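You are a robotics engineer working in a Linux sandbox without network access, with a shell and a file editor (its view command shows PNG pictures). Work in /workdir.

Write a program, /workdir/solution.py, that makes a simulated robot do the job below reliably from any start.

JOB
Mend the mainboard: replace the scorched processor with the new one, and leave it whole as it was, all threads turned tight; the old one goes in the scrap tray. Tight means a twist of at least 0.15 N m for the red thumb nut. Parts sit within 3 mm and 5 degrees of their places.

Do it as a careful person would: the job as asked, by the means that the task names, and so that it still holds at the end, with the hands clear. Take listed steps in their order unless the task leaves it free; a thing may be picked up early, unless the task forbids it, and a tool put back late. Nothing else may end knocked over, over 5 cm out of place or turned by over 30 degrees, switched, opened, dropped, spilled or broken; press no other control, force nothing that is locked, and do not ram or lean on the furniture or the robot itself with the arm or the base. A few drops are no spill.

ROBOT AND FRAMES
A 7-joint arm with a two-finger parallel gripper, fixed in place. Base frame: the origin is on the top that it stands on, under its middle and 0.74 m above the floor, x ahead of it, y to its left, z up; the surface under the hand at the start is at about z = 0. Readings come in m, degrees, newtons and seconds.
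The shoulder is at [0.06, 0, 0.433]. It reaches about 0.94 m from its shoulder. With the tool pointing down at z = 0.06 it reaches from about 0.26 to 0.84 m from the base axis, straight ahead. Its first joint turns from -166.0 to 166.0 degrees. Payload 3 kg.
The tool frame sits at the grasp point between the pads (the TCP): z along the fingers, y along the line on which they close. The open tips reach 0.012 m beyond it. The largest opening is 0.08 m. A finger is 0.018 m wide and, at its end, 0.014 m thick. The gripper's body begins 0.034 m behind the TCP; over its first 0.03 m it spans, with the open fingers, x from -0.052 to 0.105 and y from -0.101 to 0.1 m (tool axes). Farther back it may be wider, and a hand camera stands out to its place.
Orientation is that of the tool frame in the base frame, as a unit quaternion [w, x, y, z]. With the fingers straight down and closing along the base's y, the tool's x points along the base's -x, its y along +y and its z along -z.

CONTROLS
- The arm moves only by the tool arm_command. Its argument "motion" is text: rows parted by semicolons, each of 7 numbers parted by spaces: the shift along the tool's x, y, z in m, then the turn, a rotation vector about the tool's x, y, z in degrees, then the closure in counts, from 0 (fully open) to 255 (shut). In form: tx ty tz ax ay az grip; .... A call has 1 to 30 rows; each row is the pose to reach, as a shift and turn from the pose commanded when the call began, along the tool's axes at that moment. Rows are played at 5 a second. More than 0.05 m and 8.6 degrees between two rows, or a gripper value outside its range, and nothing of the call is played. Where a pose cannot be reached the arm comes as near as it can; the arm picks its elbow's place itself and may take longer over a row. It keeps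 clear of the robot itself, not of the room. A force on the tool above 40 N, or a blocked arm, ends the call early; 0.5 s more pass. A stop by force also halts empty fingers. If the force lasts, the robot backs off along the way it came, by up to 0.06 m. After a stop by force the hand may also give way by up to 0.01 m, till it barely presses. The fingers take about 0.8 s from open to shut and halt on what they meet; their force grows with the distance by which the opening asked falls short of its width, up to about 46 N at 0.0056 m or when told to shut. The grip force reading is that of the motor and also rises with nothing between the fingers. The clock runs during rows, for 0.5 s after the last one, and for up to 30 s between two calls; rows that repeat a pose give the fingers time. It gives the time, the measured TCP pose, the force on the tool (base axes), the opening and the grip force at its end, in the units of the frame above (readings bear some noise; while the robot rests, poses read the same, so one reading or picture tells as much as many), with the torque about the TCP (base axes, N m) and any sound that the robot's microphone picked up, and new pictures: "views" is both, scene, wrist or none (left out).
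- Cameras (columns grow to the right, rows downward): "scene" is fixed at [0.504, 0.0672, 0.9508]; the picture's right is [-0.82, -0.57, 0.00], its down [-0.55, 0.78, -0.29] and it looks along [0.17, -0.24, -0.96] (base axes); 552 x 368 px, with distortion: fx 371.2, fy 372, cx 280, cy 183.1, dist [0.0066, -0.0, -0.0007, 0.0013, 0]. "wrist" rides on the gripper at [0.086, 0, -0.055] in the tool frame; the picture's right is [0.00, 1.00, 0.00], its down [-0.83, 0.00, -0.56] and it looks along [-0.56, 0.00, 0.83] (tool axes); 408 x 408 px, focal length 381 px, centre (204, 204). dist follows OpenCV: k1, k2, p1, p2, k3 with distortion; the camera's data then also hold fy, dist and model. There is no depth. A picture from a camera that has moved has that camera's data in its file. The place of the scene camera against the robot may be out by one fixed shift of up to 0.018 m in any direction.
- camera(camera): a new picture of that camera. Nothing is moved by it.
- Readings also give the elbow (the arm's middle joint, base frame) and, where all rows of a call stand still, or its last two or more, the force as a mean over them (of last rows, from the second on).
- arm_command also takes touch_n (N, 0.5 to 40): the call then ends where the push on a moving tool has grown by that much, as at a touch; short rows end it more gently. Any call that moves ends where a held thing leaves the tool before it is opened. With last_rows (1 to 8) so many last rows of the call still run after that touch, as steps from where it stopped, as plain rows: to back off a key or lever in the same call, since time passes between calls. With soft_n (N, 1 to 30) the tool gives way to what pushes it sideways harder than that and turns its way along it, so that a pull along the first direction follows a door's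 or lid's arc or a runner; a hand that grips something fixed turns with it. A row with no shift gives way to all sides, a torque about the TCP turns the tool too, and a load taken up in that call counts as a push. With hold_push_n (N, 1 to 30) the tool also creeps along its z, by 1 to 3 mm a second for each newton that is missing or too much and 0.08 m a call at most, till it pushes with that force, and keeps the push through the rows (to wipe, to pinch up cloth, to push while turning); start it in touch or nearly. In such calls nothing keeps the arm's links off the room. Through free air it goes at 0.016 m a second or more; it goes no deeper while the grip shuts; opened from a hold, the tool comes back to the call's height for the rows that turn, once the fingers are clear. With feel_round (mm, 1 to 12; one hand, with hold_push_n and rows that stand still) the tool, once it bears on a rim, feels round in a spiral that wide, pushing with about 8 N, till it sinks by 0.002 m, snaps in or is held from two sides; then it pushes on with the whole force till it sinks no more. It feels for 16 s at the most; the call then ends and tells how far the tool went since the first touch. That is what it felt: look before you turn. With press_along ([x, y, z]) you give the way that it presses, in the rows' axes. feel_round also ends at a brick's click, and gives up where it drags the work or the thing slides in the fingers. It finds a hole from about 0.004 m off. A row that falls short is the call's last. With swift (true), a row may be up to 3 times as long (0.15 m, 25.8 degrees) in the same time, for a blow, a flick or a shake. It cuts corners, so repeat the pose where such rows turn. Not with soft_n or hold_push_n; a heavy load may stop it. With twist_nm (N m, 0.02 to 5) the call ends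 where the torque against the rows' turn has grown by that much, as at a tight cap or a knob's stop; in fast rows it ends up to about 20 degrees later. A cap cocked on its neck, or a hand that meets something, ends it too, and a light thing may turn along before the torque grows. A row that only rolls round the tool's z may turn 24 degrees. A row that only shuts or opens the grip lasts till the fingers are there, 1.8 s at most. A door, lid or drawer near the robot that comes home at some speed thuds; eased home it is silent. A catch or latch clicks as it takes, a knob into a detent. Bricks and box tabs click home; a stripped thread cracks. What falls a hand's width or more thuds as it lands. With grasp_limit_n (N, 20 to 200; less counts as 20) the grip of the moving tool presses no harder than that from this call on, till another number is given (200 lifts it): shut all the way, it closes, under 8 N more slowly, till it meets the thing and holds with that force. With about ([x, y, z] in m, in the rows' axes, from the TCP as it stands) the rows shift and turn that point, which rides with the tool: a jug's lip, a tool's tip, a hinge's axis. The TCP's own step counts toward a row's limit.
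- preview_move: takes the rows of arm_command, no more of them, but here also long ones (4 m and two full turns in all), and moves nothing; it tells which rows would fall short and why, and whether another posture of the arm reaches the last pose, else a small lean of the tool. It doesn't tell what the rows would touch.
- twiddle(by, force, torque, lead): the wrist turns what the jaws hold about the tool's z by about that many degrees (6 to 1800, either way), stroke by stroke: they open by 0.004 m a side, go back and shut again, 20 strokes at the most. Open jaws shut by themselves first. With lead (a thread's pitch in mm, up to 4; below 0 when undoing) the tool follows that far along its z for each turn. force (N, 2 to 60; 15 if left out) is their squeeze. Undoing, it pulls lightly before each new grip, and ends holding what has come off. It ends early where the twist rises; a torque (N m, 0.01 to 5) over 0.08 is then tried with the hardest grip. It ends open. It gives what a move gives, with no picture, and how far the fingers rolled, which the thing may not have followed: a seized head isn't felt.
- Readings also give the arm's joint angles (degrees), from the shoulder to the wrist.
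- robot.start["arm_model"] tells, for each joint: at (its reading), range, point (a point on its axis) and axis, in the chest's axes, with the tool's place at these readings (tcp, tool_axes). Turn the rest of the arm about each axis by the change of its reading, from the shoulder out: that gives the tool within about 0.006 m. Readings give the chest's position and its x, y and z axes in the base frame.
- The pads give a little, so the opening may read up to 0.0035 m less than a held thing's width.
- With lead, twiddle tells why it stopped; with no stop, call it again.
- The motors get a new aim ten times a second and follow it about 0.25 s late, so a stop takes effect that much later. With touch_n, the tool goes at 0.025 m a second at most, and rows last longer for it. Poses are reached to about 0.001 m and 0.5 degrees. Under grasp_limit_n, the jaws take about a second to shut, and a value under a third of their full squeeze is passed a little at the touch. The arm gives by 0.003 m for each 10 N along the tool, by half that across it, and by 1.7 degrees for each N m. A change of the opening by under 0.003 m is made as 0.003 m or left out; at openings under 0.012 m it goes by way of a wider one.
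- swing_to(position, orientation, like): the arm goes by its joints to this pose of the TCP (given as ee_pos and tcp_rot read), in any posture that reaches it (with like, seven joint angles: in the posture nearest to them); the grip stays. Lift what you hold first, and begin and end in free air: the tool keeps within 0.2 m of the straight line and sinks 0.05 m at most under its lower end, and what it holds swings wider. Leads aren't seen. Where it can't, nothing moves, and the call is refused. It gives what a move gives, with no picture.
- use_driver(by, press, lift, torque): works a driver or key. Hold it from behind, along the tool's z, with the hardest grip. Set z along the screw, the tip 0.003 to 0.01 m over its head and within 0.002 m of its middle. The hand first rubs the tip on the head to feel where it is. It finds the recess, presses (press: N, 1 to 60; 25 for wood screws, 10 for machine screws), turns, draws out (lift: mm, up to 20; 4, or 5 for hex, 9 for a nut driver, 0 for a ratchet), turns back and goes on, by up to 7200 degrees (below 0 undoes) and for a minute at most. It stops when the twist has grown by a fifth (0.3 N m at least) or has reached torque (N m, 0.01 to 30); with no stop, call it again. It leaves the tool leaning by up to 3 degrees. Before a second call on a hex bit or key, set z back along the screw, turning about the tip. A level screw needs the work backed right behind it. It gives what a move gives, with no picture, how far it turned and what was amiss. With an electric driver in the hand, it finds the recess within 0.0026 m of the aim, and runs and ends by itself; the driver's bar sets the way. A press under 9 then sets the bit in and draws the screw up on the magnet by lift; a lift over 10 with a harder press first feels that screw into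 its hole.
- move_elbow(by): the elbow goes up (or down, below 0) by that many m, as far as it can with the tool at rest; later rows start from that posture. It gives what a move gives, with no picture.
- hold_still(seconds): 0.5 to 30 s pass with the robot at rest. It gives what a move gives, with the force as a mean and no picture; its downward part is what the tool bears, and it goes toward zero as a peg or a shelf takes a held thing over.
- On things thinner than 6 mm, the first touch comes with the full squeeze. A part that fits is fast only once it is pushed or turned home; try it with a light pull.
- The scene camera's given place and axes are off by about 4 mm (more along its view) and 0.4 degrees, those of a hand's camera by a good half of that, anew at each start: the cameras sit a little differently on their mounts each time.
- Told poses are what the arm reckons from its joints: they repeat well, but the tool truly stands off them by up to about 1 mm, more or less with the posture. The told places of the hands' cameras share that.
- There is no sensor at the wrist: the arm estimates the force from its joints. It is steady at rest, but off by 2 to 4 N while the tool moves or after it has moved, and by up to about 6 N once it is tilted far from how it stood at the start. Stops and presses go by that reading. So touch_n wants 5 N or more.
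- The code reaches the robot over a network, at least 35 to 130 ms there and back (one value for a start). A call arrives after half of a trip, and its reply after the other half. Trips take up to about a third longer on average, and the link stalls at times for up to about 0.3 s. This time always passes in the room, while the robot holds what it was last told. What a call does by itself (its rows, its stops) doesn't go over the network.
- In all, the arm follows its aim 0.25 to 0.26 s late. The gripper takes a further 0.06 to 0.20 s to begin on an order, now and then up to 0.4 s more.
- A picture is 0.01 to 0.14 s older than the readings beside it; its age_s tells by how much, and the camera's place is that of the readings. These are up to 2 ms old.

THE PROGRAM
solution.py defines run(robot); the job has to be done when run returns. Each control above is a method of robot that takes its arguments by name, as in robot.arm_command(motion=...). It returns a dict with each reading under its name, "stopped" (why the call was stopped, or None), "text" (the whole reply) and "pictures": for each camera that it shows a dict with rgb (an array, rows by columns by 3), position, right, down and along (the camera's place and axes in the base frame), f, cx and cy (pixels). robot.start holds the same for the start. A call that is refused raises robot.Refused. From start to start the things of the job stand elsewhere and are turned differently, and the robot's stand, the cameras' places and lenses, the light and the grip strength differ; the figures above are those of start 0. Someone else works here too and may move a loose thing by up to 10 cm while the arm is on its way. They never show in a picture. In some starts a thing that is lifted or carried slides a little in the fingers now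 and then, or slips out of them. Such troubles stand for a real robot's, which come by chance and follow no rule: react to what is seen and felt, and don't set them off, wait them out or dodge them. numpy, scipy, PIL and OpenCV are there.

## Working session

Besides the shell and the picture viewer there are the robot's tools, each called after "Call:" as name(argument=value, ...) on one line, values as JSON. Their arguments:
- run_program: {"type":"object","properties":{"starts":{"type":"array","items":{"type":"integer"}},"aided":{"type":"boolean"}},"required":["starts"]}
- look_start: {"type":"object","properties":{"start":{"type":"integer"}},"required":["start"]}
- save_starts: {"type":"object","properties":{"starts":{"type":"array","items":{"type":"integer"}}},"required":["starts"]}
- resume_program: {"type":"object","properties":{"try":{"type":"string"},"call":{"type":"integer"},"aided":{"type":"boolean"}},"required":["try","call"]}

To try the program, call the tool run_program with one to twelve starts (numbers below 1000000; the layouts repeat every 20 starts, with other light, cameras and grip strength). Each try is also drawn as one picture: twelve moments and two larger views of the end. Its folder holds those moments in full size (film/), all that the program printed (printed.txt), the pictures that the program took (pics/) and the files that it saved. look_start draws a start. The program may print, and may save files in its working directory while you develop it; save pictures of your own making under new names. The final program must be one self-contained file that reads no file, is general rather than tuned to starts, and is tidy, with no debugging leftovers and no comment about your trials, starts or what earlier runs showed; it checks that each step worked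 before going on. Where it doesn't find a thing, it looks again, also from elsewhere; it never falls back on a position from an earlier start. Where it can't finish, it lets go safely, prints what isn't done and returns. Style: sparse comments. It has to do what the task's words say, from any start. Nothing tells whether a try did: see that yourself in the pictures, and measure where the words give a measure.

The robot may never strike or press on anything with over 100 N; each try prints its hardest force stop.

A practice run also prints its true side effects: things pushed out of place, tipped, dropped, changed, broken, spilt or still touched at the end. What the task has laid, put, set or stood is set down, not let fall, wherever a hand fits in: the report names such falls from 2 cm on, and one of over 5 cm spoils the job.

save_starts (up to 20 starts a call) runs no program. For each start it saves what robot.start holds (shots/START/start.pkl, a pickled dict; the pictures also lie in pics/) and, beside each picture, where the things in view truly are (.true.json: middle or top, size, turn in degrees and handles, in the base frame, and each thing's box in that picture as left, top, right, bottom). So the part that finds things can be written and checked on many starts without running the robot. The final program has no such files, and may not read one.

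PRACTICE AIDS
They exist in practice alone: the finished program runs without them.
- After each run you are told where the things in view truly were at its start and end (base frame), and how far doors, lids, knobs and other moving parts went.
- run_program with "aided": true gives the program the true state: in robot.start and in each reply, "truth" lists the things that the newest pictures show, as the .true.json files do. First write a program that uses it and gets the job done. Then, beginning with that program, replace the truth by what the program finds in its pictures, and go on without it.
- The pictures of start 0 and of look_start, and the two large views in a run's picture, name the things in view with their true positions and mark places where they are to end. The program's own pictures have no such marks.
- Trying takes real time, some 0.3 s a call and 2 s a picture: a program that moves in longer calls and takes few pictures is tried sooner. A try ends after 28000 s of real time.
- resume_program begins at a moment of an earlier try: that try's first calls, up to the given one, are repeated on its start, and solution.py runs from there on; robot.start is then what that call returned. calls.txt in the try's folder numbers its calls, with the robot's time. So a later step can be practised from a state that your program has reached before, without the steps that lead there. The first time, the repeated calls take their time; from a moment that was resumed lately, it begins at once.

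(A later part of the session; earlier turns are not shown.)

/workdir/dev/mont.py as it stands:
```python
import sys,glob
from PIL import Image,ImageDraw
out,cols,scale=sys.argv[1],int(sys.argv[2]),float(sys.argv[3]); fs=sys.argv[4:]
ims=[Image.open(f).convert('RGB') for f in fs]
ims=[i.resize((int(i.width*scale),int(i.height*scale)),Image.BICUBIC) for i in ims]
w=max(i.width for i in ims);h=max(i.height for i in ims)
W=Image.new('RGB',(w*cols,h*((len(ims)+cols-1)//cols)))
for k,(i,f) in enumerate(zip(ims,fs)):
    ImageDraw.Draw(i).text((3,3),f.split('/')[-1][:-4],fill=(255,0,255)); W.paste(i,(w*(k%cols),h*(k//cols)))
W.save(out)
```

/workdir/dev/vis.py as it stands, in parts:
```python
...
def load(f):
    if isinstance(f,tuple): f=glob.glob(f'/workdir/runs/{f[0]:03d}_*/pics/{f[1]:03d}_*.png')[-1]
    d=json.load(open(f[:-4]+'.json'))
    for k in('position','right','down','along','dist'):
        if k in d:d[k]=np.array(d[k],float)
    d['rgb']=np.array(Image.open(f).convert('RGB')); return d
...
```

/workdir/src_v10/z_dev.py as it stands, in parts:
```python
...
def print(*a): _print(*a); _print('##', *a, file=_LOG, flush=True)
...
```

Call:
run_program(starts=[336,337,338,339,340,341,342,343])

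```text
start 336: the program ran to its end; ended at 1307 s after 386 calls; force stops 0; side effects: pc board was pushed out of place; picture: runs/038_start336/film.png
truly, at the start (base frame, m): processor middle [0.675, -0.185, 0.018], turned 180.0 degrees; finned cooler middle [0.58, -0.353, 0.04], turned -180.0 degrees; red thumb nut middle [0.63, -0.353, 0.051], turned -180.0 degrees; red thumb nut middle [0.53, -0.353, 0.051], turned -180.0 degrees; scrap tray top [0.543, -0.187, 0.004], turned -123.0 degrees; scrap tray middle [0.543, -0.187, 0.011], turned -123.0 degrees; cartridge fuse middle [0.32, -0.219, 0.011], turned -180.0 degrees; chip stand middle [0.675, -0.185, 0.008], turned 180.0 degrees; fuse rest middle [0.32, -0.24, 0.005], turned 180.0 degrees; cartridge fuse middle [0.32, -0.263, 0.011], turned -180.0 degrees; ring choke middle [0.25, -0.215, 0.007], turned -180.0 degrees; mainboard middle [0.58, -0.345, 0.02], turned -180.0 degrees; ring choke middle [0.25, -0.275, 0.007], turned -180.0 degrees; triac module middle [0.185, -0.215, 0.017], turned 180.0 degrees; white triac carton middle [0.785, -0.22, 0.009], turned -90.0 degrees
truly, at the end (base frame, m): finned cooler middle [0.691, -0.325, 0.04], turned -161.0 degrees; red thumb nut middle [0.738, -0.309, 0.051], turned -17.0 degrees; red thumb nut middle [0.643, -0.341, 0.05], turned -39.0 degrees; mainboard middle [0.688, -0.318, 0.02], turned -161.0 degrees; orange fuse carton middle [0.802, -0.343, 0.009], turned -75.0 degrees; white triac carton middle [0.785, -0.22, 0.009], turned -90.0 degrees; blue mailer right inner wall middle [0.879, -0.259, 0.002], turned to 0.0 degrees (shut 90.0, open 0.0); blue mailer right wall top middle [0.912, -0.259, 0.002], turned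 to 0.0 degrees (shut 90.0, open 0.0); leaflet middle [0.61, -0.639, 0.133], turned 180.0 degrees; blue mailer right outer wall middle [0.946, -0.259, 0.002], turned to -0.0 degrees (shut 90.0, open 0.0); blue mailer right back ear middle [0.955, -0.345, 0.002], turned to 0.0 degrees (shut 90.0, open 0.0); blue mailer right lid wing middle [0.966, -0.432, 0.002], turned to 0.0 degrees (shut 90.0, open 0.0); blue mailer right front ear middle [0.955, -0.173, 0.002], turned to -0.0 degrees (shut 90.0, open 0.0)
truly, parts that move: blue mailer right inner wall turns from 90 (shut) to 0 (open) degrees: 0 at the start, 0 to 0 on the way, 0 at the end; blue mailer right wall top turns from 90 (shut) to 0 (open) degrees: 0 at the start, 0 to 0 on the way, 0 at the end; blue mailer right back ear turns from 90 (shut) to 0 (open) degrees: 0 at the start, 0 to 0 on the way, 0 at the end; blue mailer right outer wall turns from 90 (shut) to 0 (open) degrees: -0 at the start, -0 to -0 on the way, -0 at the end; blue mailer right lid wing turns from 90 (shut) to 0 (open) degrees: 0 at the start, 0 to 0 on the way, 0 at the end; blue mailer right front ear turns from 90 (shut) to 0 (open) degrees: -0 at the start, -0 to -0 on the way, -0 at the end
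Done: find the mainboard
Done: take off the first nut
Done: take off the second nut
Mishap: the cooler found no footing where it was to be set down
Done: lift off the cooler
Done: put the scorched processor in the scrap tray
Done: seat the new processor
Done: put the cooler back
Done: screw on the first nut
Done: screw on the second nut
Done: tighten both nuts
Done: look the work over

start 337: the program ran to its end; ended at 1293 s after 369 calls; force stops 0; side effects: none; picture: runs/038_start337/film.png
truly, at the start (base frame, m): processor middle [0.725, -0.135, 0.018], turned 180.0 degrees; finned cooler middle [0.63, -0.303, 0.04], turned -180.0 degrees; red thumb nut middle [0.68, -0.303, 0.051], turned -180.0 degrees; red thumb nut middle [0.58, -0.303, 0.051], turned -180.0 degrees; scrap tray top [0.591, -0.126, 0.004], turned 121.0 degrees; cartridge fuse middle [0.37, -0.213, 0.011], turned -180.0 degrees; cartridge fuse middle [0.37, -0.169, 0.011], turned -180.0 degrees; fuse rest middle [0.37, -0.19, 0.005], turned 180.0 degrees; ring choke middle [0.3, -0.225, 0.007], turned -180.0 degrees; ring choke middle [0.3, -0.165, 0.007], turned -180.0 degrees; dimmer cover middle [0.297, -0.395, 0.041], turned 180.0 degrees; triac module middle [0.235, -0.225, 0.017], turned 180.0 degrees; orange relay middle [0.235, -0.277, 0.014], turned 180.0 degrees; triac module middle [0.235, -0.165, 0.017], turned 180.0 degrees; scrap tray middle [0.591, -0.126, 0.011], turned 121.0 degrees; mainboard middle [0.63, -0.295, 0.02], turned -180.0 degrees
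truly, at the end (base frame, m): finned cooler middle [0.626, -0.303, 0.04], turned 177.0 degrees; red thumb nut middle [0.677, -0.306, 0.051], turned 140.0 degrees; red thumb nut middle [0.577, -0.301, 0.05], turned -77.0 degrees; scorched processor middle [0.591, -0.125, 0.007], turned -59.0 degrees; scrap tray top [0.591, -0.125, 0.004], turned 121.0 degrees; mainboard middle [0.627, -0.296, 0.02], turned 177.0 degrees; scrap tray middle [0.591, -0.125, 0.011], turned 121.0 degrees; chip stand middle [0.725, -0.135, 0.008], turned -180.0 degrees; orange fuse carton middle [0.835, -0.3, 0.009], turned -90.0 degrees; leaflet middle [0.66, -0.589, 0.133], turned 180.0 degrees; white triac carton middle [0.835, -0.17, 0.009], turned -90.0 degrees; cartridge fuse middle [0.37, -0.213, 0.011], turned -180.0 degrees; fuse rest middle [0.37, -0.19, 0.005], turned 180.0 degrees; cartridge fuse middle [0.37, -0.169, 0.011], turned -180.0 degrees; dimmer cover middle [0.297, -0.395, 0.041], turned 180.0 degrees; blue mailer right inner wall middle [0.929, -0.209, 0.002], turned to 0.0 degrees (shut 90.0, open 0.0)
truly, parts that move: blue mailer right inner wall turns from 90 (shut) to 0 (open) degrees: 0 at the start, 0 to 0 on the way, 0 at the end; blue mailer right wall top turns from 90 (shut) to 0 (open) degrees: 0 at the start, 0 to 0 on the way, 0 at the end; blue mailer right back ear turns from 90 (shut) to 0 (open) degrees: 0 at the start, 0 to 0 on the way, 0 at the end; blue mailer right lid wing turns from 90 (shut) to 0 (open) degrees: 0 at the start, 0 to 0 on the way, 0 at the end; blue mailer right outer wall turns from 90 (shut) to 0 (open) degrees: -0 at the start, -0 to -0 on the way, -0 at the end; blue mailer right front ear turns from 90 (shut) to 0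 (open) degrees: -0 at the start, -0 to -0 on the way, -0 at the end
Done: find the mainboard
Done: take off the first nut
Done: take off the second nut
Done: lift off the cooler
Done: put the scorched processor in the scrap tray
Done: seat the new processor
Done: put the cooler back
Done: screw on the first nut
Done: screw on the second nut
Done: tighten both nuts
Done: look the work over

start 338: the program ran to its end; ended at 1291 s after 407 calls; force stops 0; side effects: none; picture: runs/038_start338/film.png
truly, at the start (base frame, m): processor middle [0.725, -0.135, 0.018], turned 180.0 degrees; finned cooler middle [0.63, -0.303, 0.04], turned -180.0 degrees; red thumb nut middle [0.68, -0.303, 0.051], turned -180.0 degrees; red thumb nut middle [0.58, -0.303, 0.051], turned -180.0 degrees; scrap tray top [0.605, -0.143, 0.004], turned 27.0 degrees; scrap tray middle [0.605, -0.143, 0.011], turned 27.0 degrees; cartridge fuse middle [0.37, -0.169, 0.011], turned -180.0 degrees; fuse rest middle [0.37, -0.19, 0.005], turned 180.0 degrees; cartridge fuse middle [0.37, -0.213, 0.011], turned -180.0 degrees; ring choke middle [0.3, -0.165, 0.007], turned -180.0 degrees
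truly, at the end (base frame, m): finned cooler middle [0.631, -0.306, 0.04], turned 178.0 degrees; red thumb nut middle [0.68, -0.308, 0.051], turned 147.0 degrees; red thumb nut middle [0.58, -0.304, 0.05], turned -55.0 degrees; scorched processor middle [0.606, -0.144, 0.007], turned -153.0 degrees; scrap tray top [0.605, -0.144, 0.004], turned 27.0 degrees; mainboard middle [0.63, -0.298, 0.02], turned 178.0 degrees; scrap tray middle [0.605, -0.144, 0.011], turned 27.0 degrees; chip stand middle [0.725, -0.135, 0.008], turned -180.0 degrees; orange fuse carton middle [0.835, -0.3, 0.009], turned -90.0 degrees; leaflet middle [0.66, -0.589, 0.133], turned 180.0 degrees; white triac carton middle [0.835, -0.17, 0.009], turned -90.0 degrees; cartridge fuse middle [0.37, -0.213, 0.011], turned -180.0 degrees; fuse rest middle [0.37, -0.19, 0.005], turned 180.0 degrees; cartridge fuse middle [0.37, -0.169, 0.011], turned -180.0 degrees; blue mailer right inner wall middle [0.929, -0.209, 0.002], turned to 0.0 degrees (shut 90.0, open 0.0); dimmer cover middle [0.297, -0.395, 0.041], turned 180.0 degrees
truly, parts that move: blue mailer right inner wall turns from 90 (shut) to 0 (open) degrees: 0 at the start, 0 to 0 on the way, 0 at the end; blue mailer right wall top turns from 90 (shut) to 0 (open) degrees: 0 at the start, 0 to 0 on the way, 0 at the end; blue mailer right back ear turns from 90 (shut) to 0 (open) degrees: 0 at the start, 0 to 0 on the way, 0 at the end; blue mailer right outer wall turns from 90 (shut) to 0 (open) degrees: -0 at the start, -0 to -0 on the way, -0 at the end; blue mailer right front ear turns from 90 (shut) to 0 (open) degrees: -0 at the start, -0 to -0 on the way, -0 at the end; blue mailer right lid wing turns from 90 (shut) to 0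 (open) degrees: 0 at the start, 0 to 0 on the way, 0 at the end
Done: find the mainboard
Done: take off the first nut
Done: take off the second nut
Done: lift off the cooler
Done: put the scorched processor in the scrap tray
Done: seat the new processor
Mishap: the cooler needs a new grip
Done: put the cooler back
Done: screw on the first nut
Done: screw on the second nut
Done: tighten both nuts
Done: look the work over

start 339: the program ran to its end; ended at 1355 s after 393 calls; force stops 0; side effects: none; picture: runs/038_start339/film.png
truly, at the start (base frame, m): processor middle [0.775, -0.185, 0.018], turned 180.0 degrees; finned cooler middle [0.68, -0.353, 0.04], turned -180.0 degrees; red thumb nut middle [0.73, -0.353, 0.051], turned -180.0 degrees; red thumb nut middle [0.63, -0.353, 0.051], turned -180.0 degrees; scrap tray top [0.599, -0.201, 0.004], turned 176.0 degrees; dimmer cover middle [0.347, -0.445, 0.041], turned 180.0 degrees; orange relay middle [0.285, -0.327, 0.014], turned 180.0 degrees; cross screwdriver middle [0.115, -0.5, 0.015], turned -180.0 degrees; screw rack middle [0.115, -0.447, 0.006], turned 180.0 degrees; leaflet middle [0.115, -0.639, 0.133], turned 180.0 degrees; triac module middle [0.285, -0.275, 0.017], turned 180.0 degrees; dimmer chassis middle [0.115, -0.306, 0.029], turned 180.0 degrees; ring choke middle [0.35, -0.275, 0.007], turned -180.0 degrees; triac module middle [0.285, -0.215, 0.017], turned 180.0 degrees; ring choke middle [0.35, -0.215, 0.007], turned -180.0 degrees; cartridge fuse middle [0.42, -0.263, 0.011], turned -180.0 degrees
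truly, at the end (base frame, m): finned cooler middle [0.681, -0.356, 0.04], turned 180.0 degrees; red thumb nut middle [0.73, -0.357, 0.051], turned -108.0 degrees; red thumb nut middle [0.63, -0.355, 0.05], turned -81.0 degrees; scorched processor middle [0.598, -0.202, 0.007], turned -4.0 degrees; scrap tray top [0.599, -0.201, 0.004], turned 176.0 degrees; mainboard middle [0.68, -0.348, 0.02], turned 179.0 degrees; scrap tray middle [0.599, -0.201, 0.011], turned 176.0 degrees; chip stand middle [0.775, -0.185, 0.008], turned -180.0 degrees; orange fuse carton middle [0.885, -0.35, 0.009], turned -90.0 degrees; leaflet middle [0.71, -0.639, 0.133], turned 180.0 degrees; white triac carton middle [0.885, -0.22, 0.009], turned -90.0 degrees; fuse rest middle [0.42, -0.24, 0.005], turned 180.0 degrees; cartridge fuse middle [0.42, -0.219, 0.011], turned -180.0 degrees; blue mailer right inner wall middle [0.979, -0.259, 0.002], turned to 0.0 degrees (shut 90.0, open 0.0); dimmer cover middle [0.347, -0.445, 0.041], turned 180.0 degrees; blue mailer right wall top middle [1.012, -0.259, 0.002], turned to 0.0 degrees (shut 90.0, open 0.0)
truly, parts that move: blue mailer right inner wall turns from 90 (shut) to 0 (open) degrees: 0 at the start, 0 to 0 on the way, 0 at the end; blue mailer right wall top turns from 90 (shut) to 0 (open) degrees: 0 at the start, 0 to 0 on the way, 0 at the end; blue mailer right back ear turns from 90 (shut) to 0 (open) degrees: 0 at the start, 0 to 0 on the way, 0 at the end; blue mailer right outer wall turns from 90 (shut) to 0 (open) degrees: -0 at the start, -0 to -0 on the way, -0 at the end; blue mailer right front ear turns from 90 (shut) to 0 (open) degrees: -0 at the start, -0 to -0 on the way, -0 at the end
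Done: find the mainboard
Done: take off the first nut
Done: take off the second nut
Done: lift off the cooler
Done: put the scorched processor in the scrap tray
Done: seat the new processor
Done: put the cooler back
Done: screw on the first nut
Done: screw on the second nut
Done: tighten both nuts
Done: look the work over

start 340: the program ran to its end; ended at 1245 s after 332 calls; force stops 0; side effects: none; picture: runs/038_start340/film.png
truly, at the start (base frame, m): processor middle [0.725, -0.085, 0.018], turned 180.0 degrees; finned cooler middle [0.63, -0.253, 0.04], turned -180.0 degrees; red thumb nut middle [0.68, -0.253, 0.051], turned -180.0 degrees; red thumb nut middle [0.58, -0.253, 0.051], turned -180.0 degrees; scrap tray top [0.527, -0.094, 0.004], turned -158.0 degrees; dimmer cover middle [0.297, -0.345, 0.041], turned 180.0 degrees; orange relay middle [0.235, -0.227, 0.014], turned 180.0 degrees; ring choke middle [0.3, -0.175, 0.007], turned -180.0 degrees; cartridge fuse middle [0.37, -0.163, 0.011], turned -180.0 degrees; fuse rest middle [0.37, -0.14, 0.005], turned 180.0 degrees; cartridge fuse middle [0.37, -0.119, 0.011], turned -180.0 degrees; ring choke middle [0.3, -0.115, 0.007], turned -180.0 degrees; mainboard middle [0.63, -0.245, 0.02], turned -180.0 degrees; scrap tray middle [0.527, -0.094, 0.011], turned -158.0 degrees; leaflet middle [0.66, -0.539, 0.133], turned 180.0 degrees
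truly, at the end (base frame, m): finned cooler middle [0.629, -0.252, 0.04], turned 179.0 degrees; red thumb nut middle [0.678, -0.254, 0.051], turned 0.0 degrees; red thumb nut middle [0.578, -0.251, 0.05], turned -57.0 degrees; scorched processor middle [0.527, -0.095, 0.007], turned -158.0 degrees; mainboard middle [0.628, -0.244, 0.02], turned 178.0 degrees; scrap tray middle [0.527, -0.094, 0.011], turned -158.0 degrees; chip stand middle [0.725, -0.085, 0.008], turned 180.0 degrees; orange fuse carton middle [0.835, -0.25, 0.009], turned -90.0 degrees; leaflet middle [0.66, -0.539, 0.133], turned 180.0 degrees; white triac carton middle [0.835, -0.12, 0.009], turned -90.0 degrees; blue mailer right inner wall middle [0.929, -0.159, 0.002], turned to 0.0 degrees (shut 90.0, open 0.0); dimmer cover middle [0.297, -0.345, 0.041], turned 180.0 degrees; blue mailer right wall top middle [0.962, -0.159, 0.002], turned to 0.0 degrees (shut 90.0, open 0.0)
truly, parts that move: blue mailer right inner wall turns from 90 (shut) to 0 (open) degrees: 0 at the start, 0 to 0 on the way, 0 at the end; blue mailer right wall top turns from 90 (shut) to 0 (open) degrees: 0 at the start, 0 to 0 on the way, 0 at the end; blue mailer right back ear turns from 90 (shut) to 0 (open) degrees: 0 at the start, 0 to 0 on the way, 0 at the end; blue mailer right lid wing turns from 90 (shut) to 0 (open) degrees: 0 at the start, 0 to 0 on the way, 0 at the end; blue mailer right outer wall turns from 90 (shut) to 0 (open) degrees: -0 at the start, -0 to -0 on the way, -0 at the end; blue mailer right front ear turns from 90 (shut) to 0 (open) degrees: -0 at the start, -0 to -0 on the way, -0 at the end
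Done: find the mainboard
Done: take off the first nut
Done: take off the second nut
Done: lift off the cooler
Done: put the scorched processor in the scrap tray
Done: seat the new processor
Done: put the cooler back
Done: screw on the first nut
Done: screw on the second nut
Done: tighten both nuts
Done: look the work over

start 341: the program ran to its end; ended at 1269 s after 346 calls; force stops 0; side effects: none; picture: runs/038_start341/film.png
truly, at the start (base frame, m): processor middle [0.675, -0.085, 0.018], turned 180.0 degrees; finned cooler middle [0.58, -0.253, 0.04], turned -180.0 degrees; red thumb nut middle [0.63, -0.253, 0.051], turned -180.0 degrees; red thumb nut middle [0.53, -0.253, 0.051], turned -180.0 degrees; scrap tray top [0.496, -0.099, 0.004], turned -93.0 degrees; dimmer cover middle [0.247, -0.345, 0.041], turned 180.0 degrees; orange relay middle [0.185, -0.227, 0.014], turned 180.0 degrees; leaflet middle [0.015, -0.539, 0.133], turned 180.0 degrees; cross screwdriver middle [0.015, -0.4, 0.015], turned -180.0 degrees; triac module middle [0.185, -0.175, 0.017], turned 180.0 degrees; screw rack middle [0.015, -0.347, 0.006], turned 180.0 degrees; ring choke middle [0.25, -0.175, 0.007], turned -180.0 degrees; cartridge fuse middle [0.32, -0.163, 0.011], turned -180.0 degrees; triac module middle [0.185, -0.115, 0.017], turned 180.0 degrees; dimmer chassis middle [0.015, -0.206, 0.029], turned 180.0 degrees; ring choke middle [0.25, -0.115, 0.007], turned -180.0 degrees
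truly, at the end (base frame, m): finned cooler middle [0.578, -0.252, 0.04], turned 178.0 degrees; red thumb nut middle [0.627, -0.253, 0.051], turned -7.0 degrees; red thumb nut middle [0.527, -0.25, 0.05], turned -131.0 degrees; scorched processor middle [0.496, -0.098, 0.007], turned -93.0 degrees; scrap tray top [0.496, -0.098, 0.004], turned -93.0 degrees; mainboard middle [0.578, -0.244, 0.02], turned 178.0 degrees; scrap tray middle [0.496, -0.098, 0.011], turned -93.0 degrees; chip stand middle [0.675, -0.085, 0.008], turned -180.0 degrees; orange fuse carton middle [0.785, -0.25, 0.009], turned -90.0 degrees; leaflet middle [0.61, -0.539, 0.133], turned 180.0 degrees; white triac carton middle [0.785, -0.12, 0.009], turned -90.0 degrees; cartridge fuse middle [0.32, -0.163, 0.011], turned -180.0 degrees; fuse rest middle [0.32, -0.14, 0.005], turned 180.0 degrees; cartridge fuse middle [0.32, -0.119, 0.011], turned -180.0 degrees; blue mailer right inner wall middle [0.879, -0.159, 0.002], turned to 0.0 degrees (shut 90.0, open 0.0); dimmer cover middle [0.247, -0.345, 0.041], turned 180.0 degrees
truly, parts that move: blue mailer right inner wall turns from 90 (shut) to 0 (open) degrees: 0 at the start, 0 to 0 on the way, 0 at the end; blue mailer right wall top turns from 90 (shut) to 0 (open) degrees: 0 at the start, 0 to 0 on the way, 0 at the end; blue mailer right back ear turns from 90 (shut) to 0 (open) degrees: 0 at the start, 0 to 0 on the way, 0 at the end; blue mailer right outer wall turns from 90 (shut) to 0 (open) degrees: -0 at the start, -0 to -0 on the way, -0 at the end; blue mailer right front ear turns from 90 (shut) to 0 (open) degrees: -0 at the start, -0 to -0 on the way, -0 at the end; blue mailer right lid wing turns from 90 (shut)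 to 0 (open) degrees: 0 at the start, 0 to 0 on the way, 0 at the end
Done: find the mainboard
Done: take off the first nut
Done: take off the second nut
Done: lift off the cooler
Done: put the scorched processor in the scrap tray
Done: seat the new processor
Done: put the cooler back
Done: screw on the first nut
Done: screw on the second nut
Done: tighten both nuts
Done: look the work over

start 342: the program ran to its end; ended at 1229 s after 332 calls; force stops 0; side effects: none; picture: runs/038_start342/film.png
truly, at the start (base frame, m): processor middle [0.725, -0.085, 0.018], turned 180.0 degrees; finned cooler middle [0.63, -0.253, 0.04], turned -180.0 degrees; red thumb nut middle [0.68, -0.253, 0.051], turned -180.0 degrees; red thumb nut middle [0.58, -0.253, 0.051], turned -180.0 degrees; scrap tray top [0.545, -0.093, 0.004], turned 95.0 degrees; scrap tray middle [0.545, -0.093, 0.011], turned 95.0 degrees; cartridge fuse middle [0.37, -0.119, 0.011], turned -180.0 degrees; ring choke middle [0.3, -0.115, 0.007], turned -180.0 degrees; fuse rest middle [0.37, -0.14, 0.005], turned 180.0 degrees
truly, at the end (base frame, m): finned cooler middle [0.629, -0.253, 0.04], turned 179.0 degrees; red thumb nut middle [0.678, -0.253, 0.051], turned -16.0 degrees; red thumb nut middle [0.578, -0.251, 0.05], turned 14.0 degrees; scorched processor middle [0.546, -0.092, 0.007], turned -85.0 degrees; scrap tray top [0.545, -0.091, 0.004], turned 95.0 degrees; mainboard middle [0.628, -0.244, 0.02], turned 179.0 degrees; scrap tray middle [0.545, -0.091, 0.011], turned 95.0 degrees; chip stand middle [0.725, -0.085, 0.008], turned -180.0 degrees; orange fuse carton middle [0.835, -0.25, 0.009], turned -90.0 degrees; leaflet middle [0.66, -0.539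, 0.133], turned 180.0 degrees; white triac carton middle [0.835, -0.12, 0.009], turned -90.0 degrees; blue mailer right inner wall middle [0.929, -0.159, 0.002], turned to 0.0 degrees (shut 90.0, open 0.0); dimmer cover middle [0.297, -0.345, 0.041], turned 180.0 degrees; ring choke middle [0.3, -0.175, 0.007], turned -180.0 degrees; blue mailer right wall top middle [0.962, -0.159, 0.002], turned to 0.0 degrees (shut 90.0, open 0.0)
truly, parts that move: blue mailer right inner wall turns from 90 (shut) to 0 (open) degrees: 0 at the start, 0 to 0 on the way, 0 at the end; blue mailer right wall top turns from 90 (shut) to 0 (open) degrees: 0 at the start, 0 to 0 on the way, 0 at the end; blue mailer right outer wall turns from 90 (shut) to 0 (open) degrees: -0 at the start, -0 to -0 on the way, -0 at the end; blue mailer right back ear turns from 90 (shut) to 0 (open) degrees: 0 at the start, 0 to 0 on the way, 0 at the end; blue mailer right lid wing turns from 90 (shut) to 0 (open) degrees: 0 at the start, 0 to 0 on the way, 0 at the end; blue mailer right front ear turns from 90 (shut) to 0 (open) degrees: -0 at the start, -0 to -0 on the way, -0 at the end
Done: find the mainboard
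Done: take off the first nut
Done: take off the second nut
Done: lift off the cooler
Done: put the scorched processor in the scrap tray
Done: seat the new processor
Done: put the cooler back
Done: screw on the first nut
Done: screw on the second nut
Done: tighten both nuts
Done: look the work over

start 343: the program ran to its end; ended at 1259 s after 383 calls; force stops 0; side effects: none; picture: runs/038_start343/film.png
truly, at the start (base frame, m): processor middle [0.625, -0.135, 0.018], turned 180.0 degrees; finned cooler middle [0.53, -0.303, 0.04], turned -180.0 degrees; red thumb nut middle [0.58, -0.303, 0.051], turned -180.0 degrees; red thumb nut middle [0.48, -0.303, 0.051], turned -180.0 degrees; scrap tray top [0.503, -0.105, 0.004], turned -178.0 degrees; scrap tray middle [0.503, -0.105, 0.011], turned -178.0 degrees; chip stand middle [0.625, -0.135, 0.008], turned 180.0 degrees; cartridge fuse middle [0.27, -0.169, 0.011], turned -180.0 degrees; fuse rest middle [0.27, -0.19, 0.005], turned 180.0 degrees; cartridge fuse middle [0.27, -0.213, 0.011], turned -180.0 degrees; mainboard middle [0.53, -0.295, 0.02], turned -180.0 degrees; white triac carton middle [0.735, -0.17, 0.009], turned -90.0 degrees
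truly, at the end (base frame, m): finned cooler middle [0.53, -0.305, 0.04], turned 180.0 degrees; red thumb nut middle [0.579, -0.304, 0.051], turned -21.0 degrees; red thumb nut middle [0.479, -0.304, 0.05], turned -44.0 degrees; scorched processor middle [0.506, -0.105, 0.007], turned -179.0 degrees; scrap tray top [0.504, -0.106, 0.004], turned -178.0 degrees; mainboard middle [0.529, -0.296, 0.02], turned 180.0 degrees; chip stand middle [0.625, -0.135, 0.008], turned -180.0 degrees; scrap tray middle [0.504, -0.106, 0.011], turned -178.0 degrees; orange fuse carton middle [0.735, -0.3, 0.009], turned -90.0 degrees; leaflet middle [0.56, -0.589, 0.133], turned 180.0 degrees; white triac carton middle [0.735, -0.17, 0.009], turned -90.0 degrees; fuse rest middle [0.27, -0.19, 0.005], turned 180.0 degrees; cartridge fuse middle [0.27, -0.169, 0.011], turned -180.0 degrees; blue mailer right inner wall middle [0.829, -0.209, 0.002], turned to 0.0 degrees (shut 90.0, open 0.0); dimmer cover middle [0.197, -0.395, 0.041], turned 180.0 degrees; blue mailer right wall top middle [0.862, -0.209, 0.002], turned to 0.0 degrees (shut 90.0, open 0.0)
truly, parts that move: blue mailer right inner wall turns from 90 (shut) to 0 (open) degrees: 0 at the start, 0 to 0 on the way, 0 at the end; blue mailer right wall top turns from 90 (shut) to 0 (open) degrees: 0 at the start, 0 to 0 on the way, 0 at the end; blue mailer right back ear turns from 90 (shut) to 0 (open) degrees: 0 at the start, 0 to 0 on the way, 0 at the end; blue mailer right outer wall turns from 90 (shut) to 0 (open) degrees: -0 at the start, -0 to -0 on the way, -0 at the end; blue mailer right lid wing turns from 90 (shut) to 0 (open) degrees: 0 at the start, 0 to 0 on the way, 0 at the end; blue mailer right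 front ear turns from 90 (shut) to 0 (open) degrees: -0 at the start, -0 to -0 on the way, -0 at the end
Done: find the mainboard
Done: take off the first nut
Done: take off the second nut
Done: lift off the cooler
Done: put the scorched processor in the scrap tray
Done: seat the new processor
Done: put the cooler back
Done: screw on the first nut
Done: screw on the second nut
Done: tighten both nuts
Done: look the work over
```

```bash
cd /workdir && python - <<'E'
import glob,json
d='runs/038_start336'
cams=[l.split()[0] for l in open(d+'/calls.txt') if 'camera' in l]
fs=sorted(glob.glob(d+'/pics/*.png'))[2:]
for c,f in list(zip(cams,fs))[12:32]:
    print(c,f.split('/')[-1],[round(v*1000) for v in json.load(open(f[:-4]+'.json'))['position']])
E
fs=$(ls runs/038_start336/pics/*_wrist.png | awk -F/ '{n=substr($NF,1,3)+0; if(n>=90 && n<=150) print}'); python dev/mont.py dev/m336.png 4 1.1 $fs; sed -n 72,105p runs/038_start336/calls.txt | tr '\n' ';'
```

```text
56 071_wrist.png [546, -354, 176]
64 080_wrist.png [546, -355, 176]
72 089_wrist.png [546, -355, 176]
81 099_wrist.png [619, -378, 130]
88 107_wrist.png [336, -203, 424]
91 110_wrist.png [496, -354, 155]
98 117_wrist.png [657, -373, 121]
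104 124_wrist.png [508, -355, 122]
115 135_wrist.png [336, -202, 424]
118 138_wrist.png [474, -140, 164]
122 143_wrist.png [582, -267, 140]
124 145_wrist.png [335, -202, 424]
127 148_wrist.png [667, -244, 154]
137 159_wrist.png [473, -140, 113]
139 161_wrist.png [474, -141, 106]
147 169_wrist.png [474, -141, 163]
149 171_wrist.png [474, -140, 123]
152 175_wrist.png [434, -201, 424]
154 177_wrist.png [666, -20, 370]
157 180_wrist.png [678, -271, 132]
72 434.6 s camera;73 435.6 s arm_command;74 438.2 s arm_command;75 441.4 s arm_command;76 476.8 s twiddle;77 477.6 s arm_command;78 479.6 s arm_command;79 484.8 s arm_command;80 488.4 s arm_command;81 488.5 s camera;82 489.4 s arm_command;83 491.6 s arm_command;84 496.0 s arm_command;85 497.2 s arm_command;86 498.7 s arm_command;87 502.6 s arm_command;88 502.7 s camera;89 504.6 s arm_command;90 508.2 s arm_command;91 508.3 s camera;92 509.1 s arm_command;93 511.8 s arm_command;94 515.0 s arm_command;95 516.2 s arm_command;96 518.2 s arm_command;97 521.1 s arm_command;98 521.3 s camera;99 522.5 s arm_command;100 523.5 s arm_command;101 524.9 s arm_command;102 525.7 s arm_command;103 530.0 s arm_command;104 530.1 s camera;105 531.4 s arm_command;
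```

View /workdir/dev/m336.png

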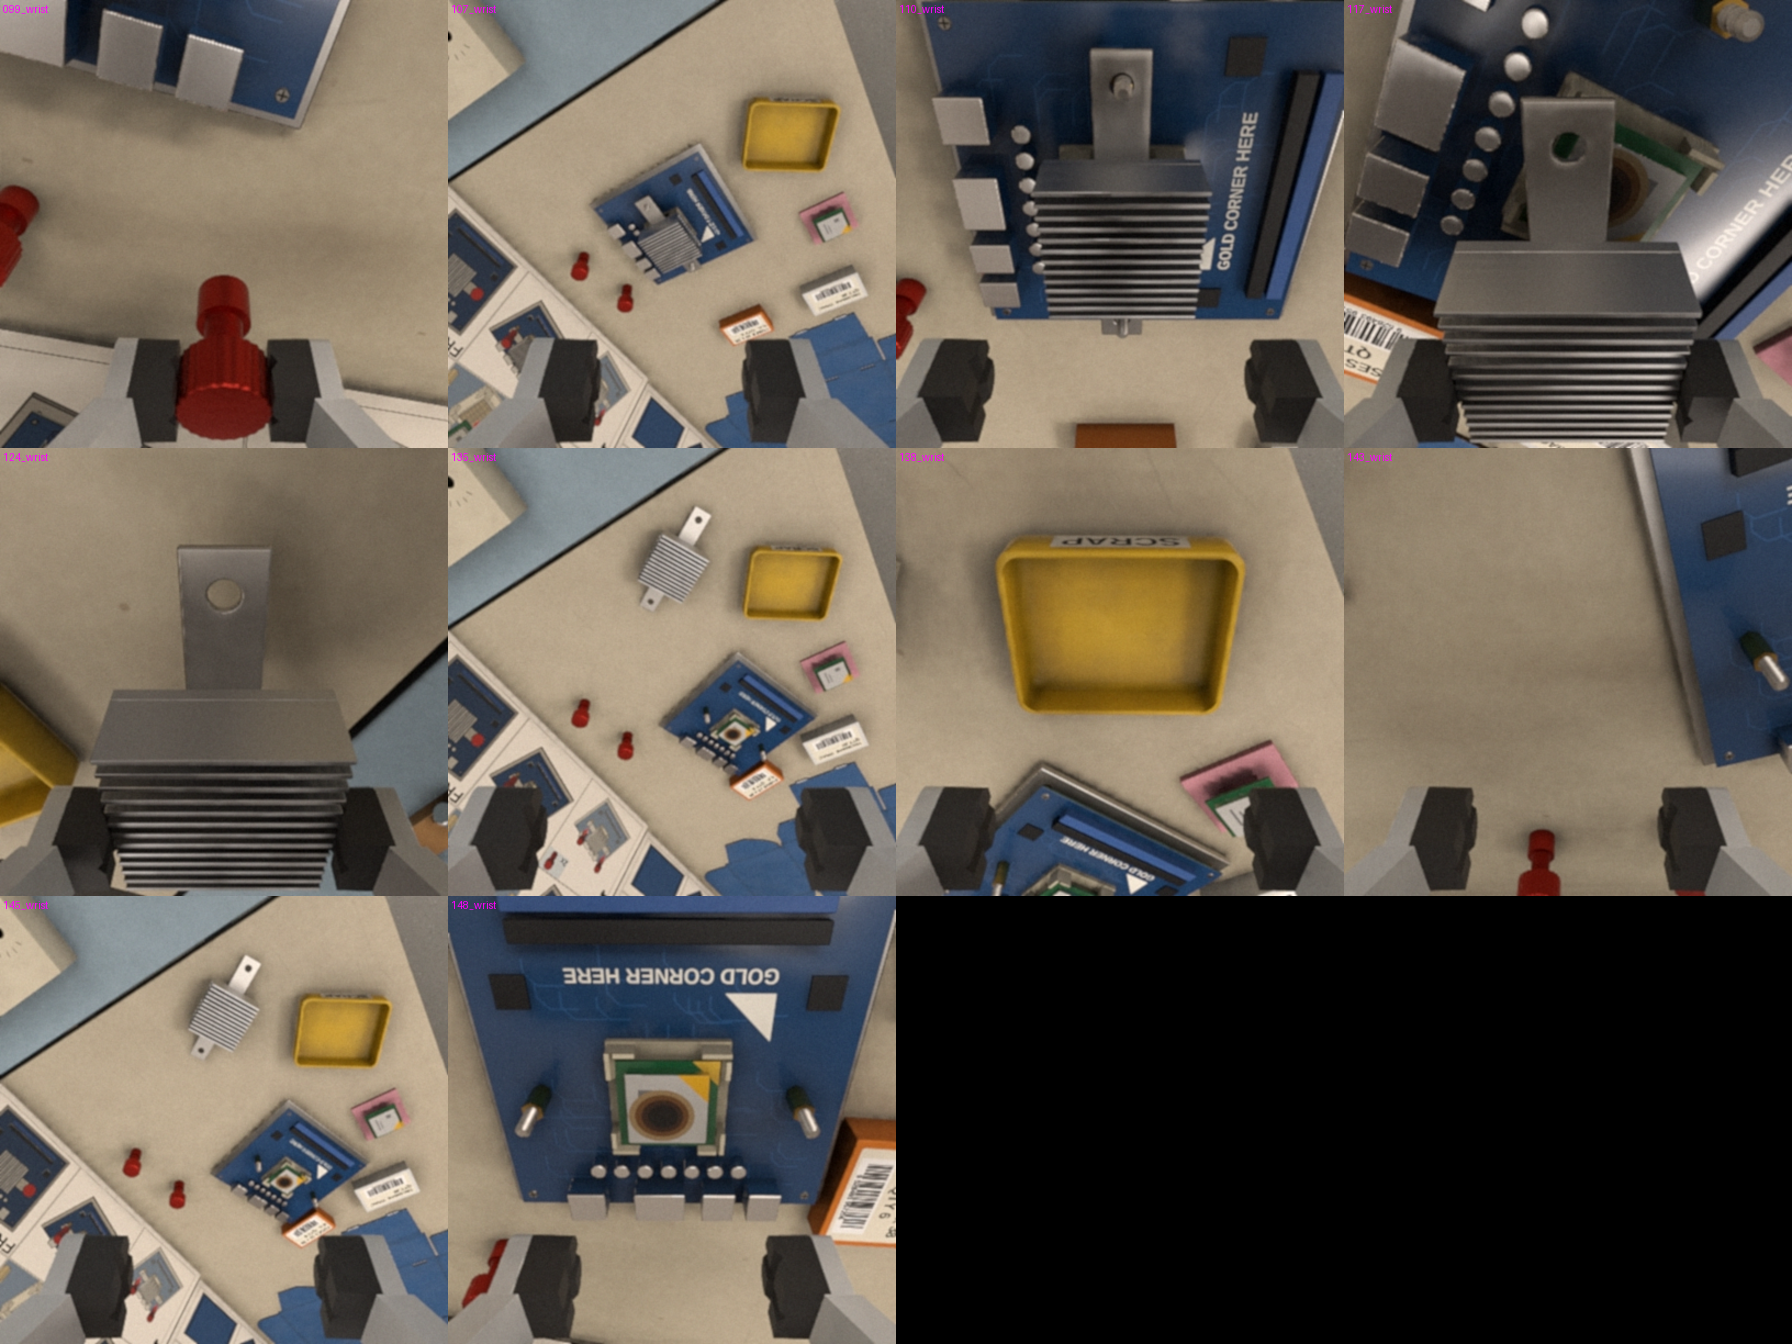

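```bash
cd /workdir && grep -n "^class Bench" -A215 dev/final_034.py | cut -d- -f2- ; cat > solution.py <<'E'
def run(robot):
    s = robot.start
    print({k: s.get(k) for k in ('time', 'ee_pos', 'tcp_rot', 'width', 'force', 'torque', 'gripper_force', 'stopped')})
    r = robot.camera(camera='wrist')
    for t in r.get('truth') or []:
        if t['name'] in ('finned cooler', 'mainboard'):
            print(t['name'], t['centre'], t['yaw'], t['tilt'], t['foot_top_z'])
E
```

```text
890:class Bench:
    """Where the board and its parts are, and how to see that again."""

    def __init__(self, arm):
        self.arm = arm
        self.board, self.tray = Part('mainboard', BOARD), Part('scrap tray', TRAY)
        self.cooler = Part('cooler', COOLER, COOLER_HOLD, Pose((0, 0, COOLER_SEAT)))
        self.old, self.new = (Part(name + ' processor', CHIP, CHIP_HOLD, Pose((0, 0, CHIP_SEAT)))
                              for name in ('scorched', 'new'))
        self.nuts = [Part(name + ' nut', NUT, NUT_HOLD, Pose((x, 0, NUT_SEAT)))
                     for name, x in (('first', -50), ('second', 50))]
        self.parts = [self.cooler, self.old, self.new] + self.nuts
        self.load = self.grip = self.ground = self.home = None

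    def pose_of(self, part):
        return self.arm.pose @ self.grip if part is self.load else part.pose

    def boxes(self, but):
        """The parts that may hide one from a camera."""
        return [solid for part in self.parts if part is not but and part.pose
                for solid in part.model.boxes(self.pose_of(part), 3 if part is self.load else 1)]

    def obstacles(self, but):
        return [solid for thing in self.parts + [self.board, self.tray] if thing is not but and thing.pose
                for solid in thing.model.boxes(thing.pose)]

    def set_board(self, pose):
        for part in self.parts:
            if part.mounted:
                part.pose = pose @ (self.board.pose.inv() @ part.pose if part.pose else part.seat)
        self.board.pose = pose

    def safe_height(self, poses):
        """How high the tool must be at these poses for the hand and its load to pass over everything."""
        local = [underside(self.arm.width)]
        if self.load:
            local.append(self.grip(self.load.model.hull))
        points = np.array([pose.at_height(0)(np.vstack(local)) for pose in poses])
        tops = np.maximum(skyline(self.obstacles(self.load), points, 6) + 10, TALLEST_LOOSE + 5)
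        return (tops - points[..., 2]).max()

    def in_the_clear(self, tool):
        return not self.ground or self.ground.danger(tool(underside(self.arm.width))) < tool.p[2] / 3

    def travel(self, target):
        """Go there no higher than need be, so that a load that slips has no long fall."""
        stride = 25 if self.load else 40
        way = [self.arm.aim, *map(reachable, self.arm.route(target, stride)[:-1]), target]
        floor = [0] + [self.safe_height([a] + straight(a, b, 10)) for a, b in zip(way, way[1:])] + [0]
        way = [pose.at_height(max(pose.p[2], *floor[i:i + 2])) for i, pose in enumerate(way)]
        way = [self.arm.aim, way[0]] + way + [way[-1], target, target]
        path = [pose for a, b in zip(way, way[1:]) for pose in straight(a, b, 1.1 * stride)]
        for clear, poses in groupby(path, self.in_the_clear):
            if clear:
                self.arm.follow(list(poses))
            elif self.arm.follow(list(poses), touch_n=12):
                self.arm.rise(30)
                raise Mishap('the hand met something on its way')

    def gaze(self, point, yaw, height):
        """A picture of a point; the hand leans to keep the arm at ease, and stays near the board."""
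        def aimed(pitch):
            tool = hand((0, 0, height), yaw, pitch)
            eye = tool @ self.arm.camera
            return tool.shifted(point - eye.p + eye.R[:, 2] * eye.p[2] / eye.R[2, 2])

        def strain(pitch):
            wrist = apart(aimed(pitch)((0, 0, -210)), 0)
            return max(REACH[0] + 0.4 * height - wrist, wrist - REACH[1], 0) + 2 * abs(pitch)

        tool = aimed(min(range(-20, 31, 5), key=strain))
        if self.board.pose:
            tool = tool.shifted(-excess(tool.p, self.board.pose.p, WORK_RADIUS))
        if height < OVERHEAD and not self.in_the_clear(tool):
            return self.gaze(point, yaw, OVERHEAD)
        self.arm.raise_elbow()
        self.travel(reachable(tool))
        return self.arm.view()

    def wide_views(self, centre, heights=(370,)):
        ahead = flat(centre * [1, 1, 0], bearing(centre))
        for height in (190, 370) if self.load else heights:
            yield self.gaze(ahead.p, ahead.yaw, height)
        for shift, turn in (((0, 0, 0), -70), ((0, 0, 0), 90), ((-80, 0, 0), 0), ((0, 100, 0), 35),
                            ((0, -100, 0), -20), ((100, 0, 0), 0)):
            yield self.gaze(ahead(shift), ahead.yaw + turn, OVERHEAD)

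    def scout(self):
        """Places where the board may be, before anything is known of it."""
        if self.arm.aim.p[2] < 360:
            self.arm.go(self.arm.aim.at_height(370))
        for heading in (None, 0, -35, 35, -70, 70):
            if heading is not None:
                self.arm.go(hand(flat((0, 0, 370), heading)((380, 0, 0)), heading))
            for camera in ('scene', 'wrist'):
                for match in search(self.arm.view(camera), BOARD, count=5):
                    if match.score > LIKELY and apart(match.pose.p, 0) < REACH[1] + 30:
                        yield match.pose.p

    def survey(self):
        """Find the board, and learn from it how the camera sits on the hand."""
        for place in self.scout():
            matches = search(next(self.wide_views(place)), BOARD, count=2)
            if matches and matches[0].score > SURE:
                break
        else:
            raise Stuck('the mainboard is nowhere to be seen')
        for part in self.parts:
            part.mounted = part is not self.new
        self.set_board(matches[0].pose)
        views = [matches[0].fits[0].view]
        for turn, height in ((115, 120), (35, 140), (-45, 110), (-120, 140)):
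            self.travel(hand(self.board.pose.raised(height).p, bearing(place) + WRIST_MIDDLE + turn))
            views.append(self.arm.view())
        for _ in range(2):
            matches = [hunt([view], BOARD, self.board.pose, (5, 5, 5, 1, 1, 2), self.boxes(self.board))
                       for view in views]
            fits = [match.fits[0] for match in matches if match.score > CERTAIN]
            if len(fits) < 4:
                raise Mishap('the board was not seen from all sides')
            mount, pose = solve_mount(fits)
            self.set_board(flat(pose.p, pose.yaw))
            for view in views:
                view.remount(mount)
        if any(apart(fit.pose.p, pose.p) > 1.5 for fit in fits[1:]):
            raise Mishap('the pictures of the board do not agree')
        self.arm.mount, self.home = mount, self.board.pose

    def watch_board(self, view):
        """Measure the board in a picture; tell whether it still is about where it was."""
        before = self.board.pose
        match = hunt([view], BOARD, before, (3, 3, 0, 0, 0, 2), self.boxes(self.board))
        if match.score > SURE:
            self.set_board(flat(match.pose.p, match.pose.yaw))
            return apart(match.pose.p, before.p) < 6
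        for wide in self.wide_views(before.p):
            for match in search(wide, BOARD, before.p[2], boxes=self.boxes(self.board), count=3):
                if match.score > SURE:
                    self.home = match.pose.at_height(before.p[2])
                    self.set_board(self.home)
                    return False
        raise Stuck('the mainboard is nowhere to be seen')

    def over_board(self, tool):
        """Bring the tool to a pose in the board's frame, and measure the board from there."""
        for _ in range(4):
            self.travel(self.board.pose @ tool)
            view = self.arm.view()
            if self.watch_board(view):
                return view
            tool = tool.raised(15)
        raise Mishap('the board could not be measured')

    def seated(self, part, view):
        """Whether a part sits in its seat, the right way round; if not, it counts as lost."""
        seat = self.board.pose @ part.seat
        match = track([view], part.model, seat, (2, 2, 1, 2, 2, 2), self.boxes(part), 5)
        known = match.score > LIKELY and match.pose.tilt < 3 and self.identify(part, match)
        off = seat.step_to(part.pose)
        part.mounted = known and np.linalg.norm(off[:3]) < 2.2 and abs(off[5]) < 3
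        part.lost = not part.mounted
        if part.mounted:
            part.pose = seat
        return part.mounted

    def candidates(self, part, view):
        """What may be the part in a picture, leaving out its twin where that is known to be."""
        model, matches = part.model, []
        twins = [self.pose_of(other)(model.middle) for other in self.parts
                 if other is not part and other.model is model and other.pose]
        for rests in RESTS[model]:
            matches += [match for level, lean in rests for match in search(view, model, level, lean)
                        if match.score > POSSIBLE and REACH[0] - 60 < apart(match.pose.p, 0) < REACH[1] + 80
                        and all(view.gap(match.pose(model.middle), twin) > 10 for twin in twins)]
            if any(match.score > CERTAIN for match in matches):
                break
        return ranked(matches)

    def sightings(self, part):
        """Matches that may be a loose thing, each from a wide picture and, for its height, a nearer one."""
        model = part.model
        views = self.wide_views(part.pose.p, (190, 370)) if part.pose else self.wide_views(self.board.pose.p)
        for view in views:
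            matches = self.candidates(part, view)
            while matches and model is not TRAY:
                place = matches[0].pose(model.middle)
                alike = [view.gap(match.pose(model.middle), place) < model.radius + 5 for match in matches]
                turn = -60 if wrist_turn(place, view.tool.yaw) > -80 else 60
                side = self.gaze(place, view.tool.yaw + turn, 150)
                yield best(cross_bearing(match, side, model, self.boxes(part)) for match in compress(matches, alike))
                matches = list(compress(matches, np.invert(alike)))
            yield from matches

    def measure(self, part, yaw_for, earlier=()):
        height = part.hold.height + 55 if part.hold else 60 if self.load else 110
        self.travel(reachable(hand(part.pose.raised(height).p, yaw_for(part.pose))))
        freedom = LOOSE if earlier or part.pose.tilt > 1 else (4, 4, 0, 0, 0, 4)
        match = hunt([*earlier, self.arm.view()], part.model, part.pose, freedom, self.boxes(part),
                     SURE if self.load else CERTAIN)
        return match.fits[-1].score > SURE and self.identify(part, match)

    def convincing(self, part, sighting):
        """Print may pass for a part, so more is asked of a sighting in an unlikely place."""
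        pose, last = sighting.pose, sighting.fits[-1]
        if part is self.cooler and apart(pose.p, part.pose.p) > 50 and not finned(last.view, pose):
            return False
        return last.score > (CERTAIN if self.ground.danger(pose(part.model.hull)) > 30 else LIKELY)

    def locate(self, part, yaw_for):
        """Measure a loose thing from close above, the hand at the yaw that suits its pose."""
        if part.pose and not part.lost and self.measure(part, yaw_for):
            return
        last_known, part.lost, part.astray = part.pose, True, bool(part.pose)
        for sighting in self.sightings(part):
            try:
                if (self.convincing(part, sighting) and self.identify(part, sighting)
```

Call:
resume_program(try="038_start336", call=96, aided=true)

```text
start 336: the program ran to its end; ended at 518 s after 1 calls; force stops 0; side effects: pc sink is still touched; picture: runs/039_start336/film.png
truly, at the start (base frame, m): processor middle [0.675, -0.185, 0.018], turned 180.0 degrees; finned cooler middle [0.58, -0.353, 0.04], turned -180.0 degrees; red thumb nut middle [0.63, -0.353, 0.051], turned -180.0 degrees; red thumb nut middle [0.53, -0.353, 0.051], turned -180.0 degrees; scrap tray top [0.543, -0.187, 0.004], turned -123.0 degrees; scrap tray middle [0.543, -0.187, 0.011], turned -123.0 degrees; cartridge fuse middle [0.32, -0.219, 0.011], turned -180.0 degrees; chip stand middle [0.675, -0.185, 0.008], turned 180.0 degrees; fuse rest middle [0.32, -0.24, 0.005], turned 180.0 degrees; cartridge fuse middle [0.32, -0.263, 0.011], turned -180.0 degrees; ring choke middle [0.25, -0.215, 0.007], turned -180.0 degrees; mainboard middle [0.58, -0.345, 0.02], turned -180.0 degrees; ring choke middle [0.25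, -0.275, 0.007], turned -180.0 degrees; triac module middle [0.185, -0.215, 0.017], turned 180.0 degrees; white triac carton middle [0.785, -0.22, 0.009], turned -90.0 degrees
truly, at the end (base frame, m): processor middle [0.675, -0.185, 0.018], turned 180.0 degrees; finned cooler middle [0.579, -0.354, 0.045], turned 180.0 degrees; scorched processor middle [0.58, -0.353, 0.024], turned -180.0 degrees; scrap tray top [0.543, -0.187, 0.004], turned -123.0 degrees; mainboard middle [0.58, -0.345, 0.02], turned 180.0 degrees; scrap tray middle [0.543, -0.187, 0.011], turned -123.0 degrees; chip stand middle [0.675, -0.185, 0.008], turned 180.0 degrees; orange fuse carton middle [0.785, -0.35, 0.009], turned -90.0 degrees; white triac carton middle [0.785, -0.22, 0.009], turned -90.0 degrees; leaflet middle [0.61, -0.639, 0.133], turned 180.0 degrees; blue mailer right inner wall middle [0.879, -0.259, 0.002], turned to 0.0 degrees (shut 90.0, open 0.0); dimmer cover middle [0.247, -0.445, 0.041], turned 180.0 degrees; blue mailer right wall top middle [0.912, -0.259, 0.002], turned to 0.0 degrees (shut 90.0, open 0.0); blue mailer right back ear middle [0.955, -0.345, 0.002], turned to 0.0 degrees (shut 90.0, open 0.0); blue mailer right outer wall middle [0.946, -0.259, 0.002], turned to -0.0 degrees (shut 90.0, open 0.0); blue mailer right lid wing middle [0.966, -0.432, 0.002], turned to 0.0 degrees (shut 90.0, open 0.0)
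truly, parts that move: blue mailer right inner wall turns from 90 (shut) to 0 (open) degrees: 0 at the start, 0 to 0 on the way, 0 at the end; blue mailer right wall top turns from 90 (shut) to 0 (open) degrees: 0 at the start, 0 to 0 on the way, 0 at the end; blue mailer right back ear turns from 90 (shut) to 0 (open) degrees: 0 at the start, 0 to 0 on the way, 0 at the end; blue mailer right outer wall turns from 90 (shut) to 0 (open) degrees: -0 at the start, -0 to -0 on the way, -0 at the end; blue mailer right lid wing turns from 90 (shut) to 0 (open) degrees: 0 at the start, 0 to 0 on the way, 0 at the end
{'time': 518.2, 'ee_pos': [0.5804, -0.3531, 0.0611], 'tcp_rot': [-0.001, 0.001, 1.0, 0.0], 'width': 0.0517, 'force': [0.7, 0.7, -3.6], 'torque': [-0.21, 0.02, -0.15], 'gripper_force': 30.4, 'stopped': None}
finned cooler [0.579, -0.354, 0.045] 180.0 0 [0.032, 0.059]
mainboard [0.58, -0.345, 0.02] 180.0 0 [0.0, 0.041]
```

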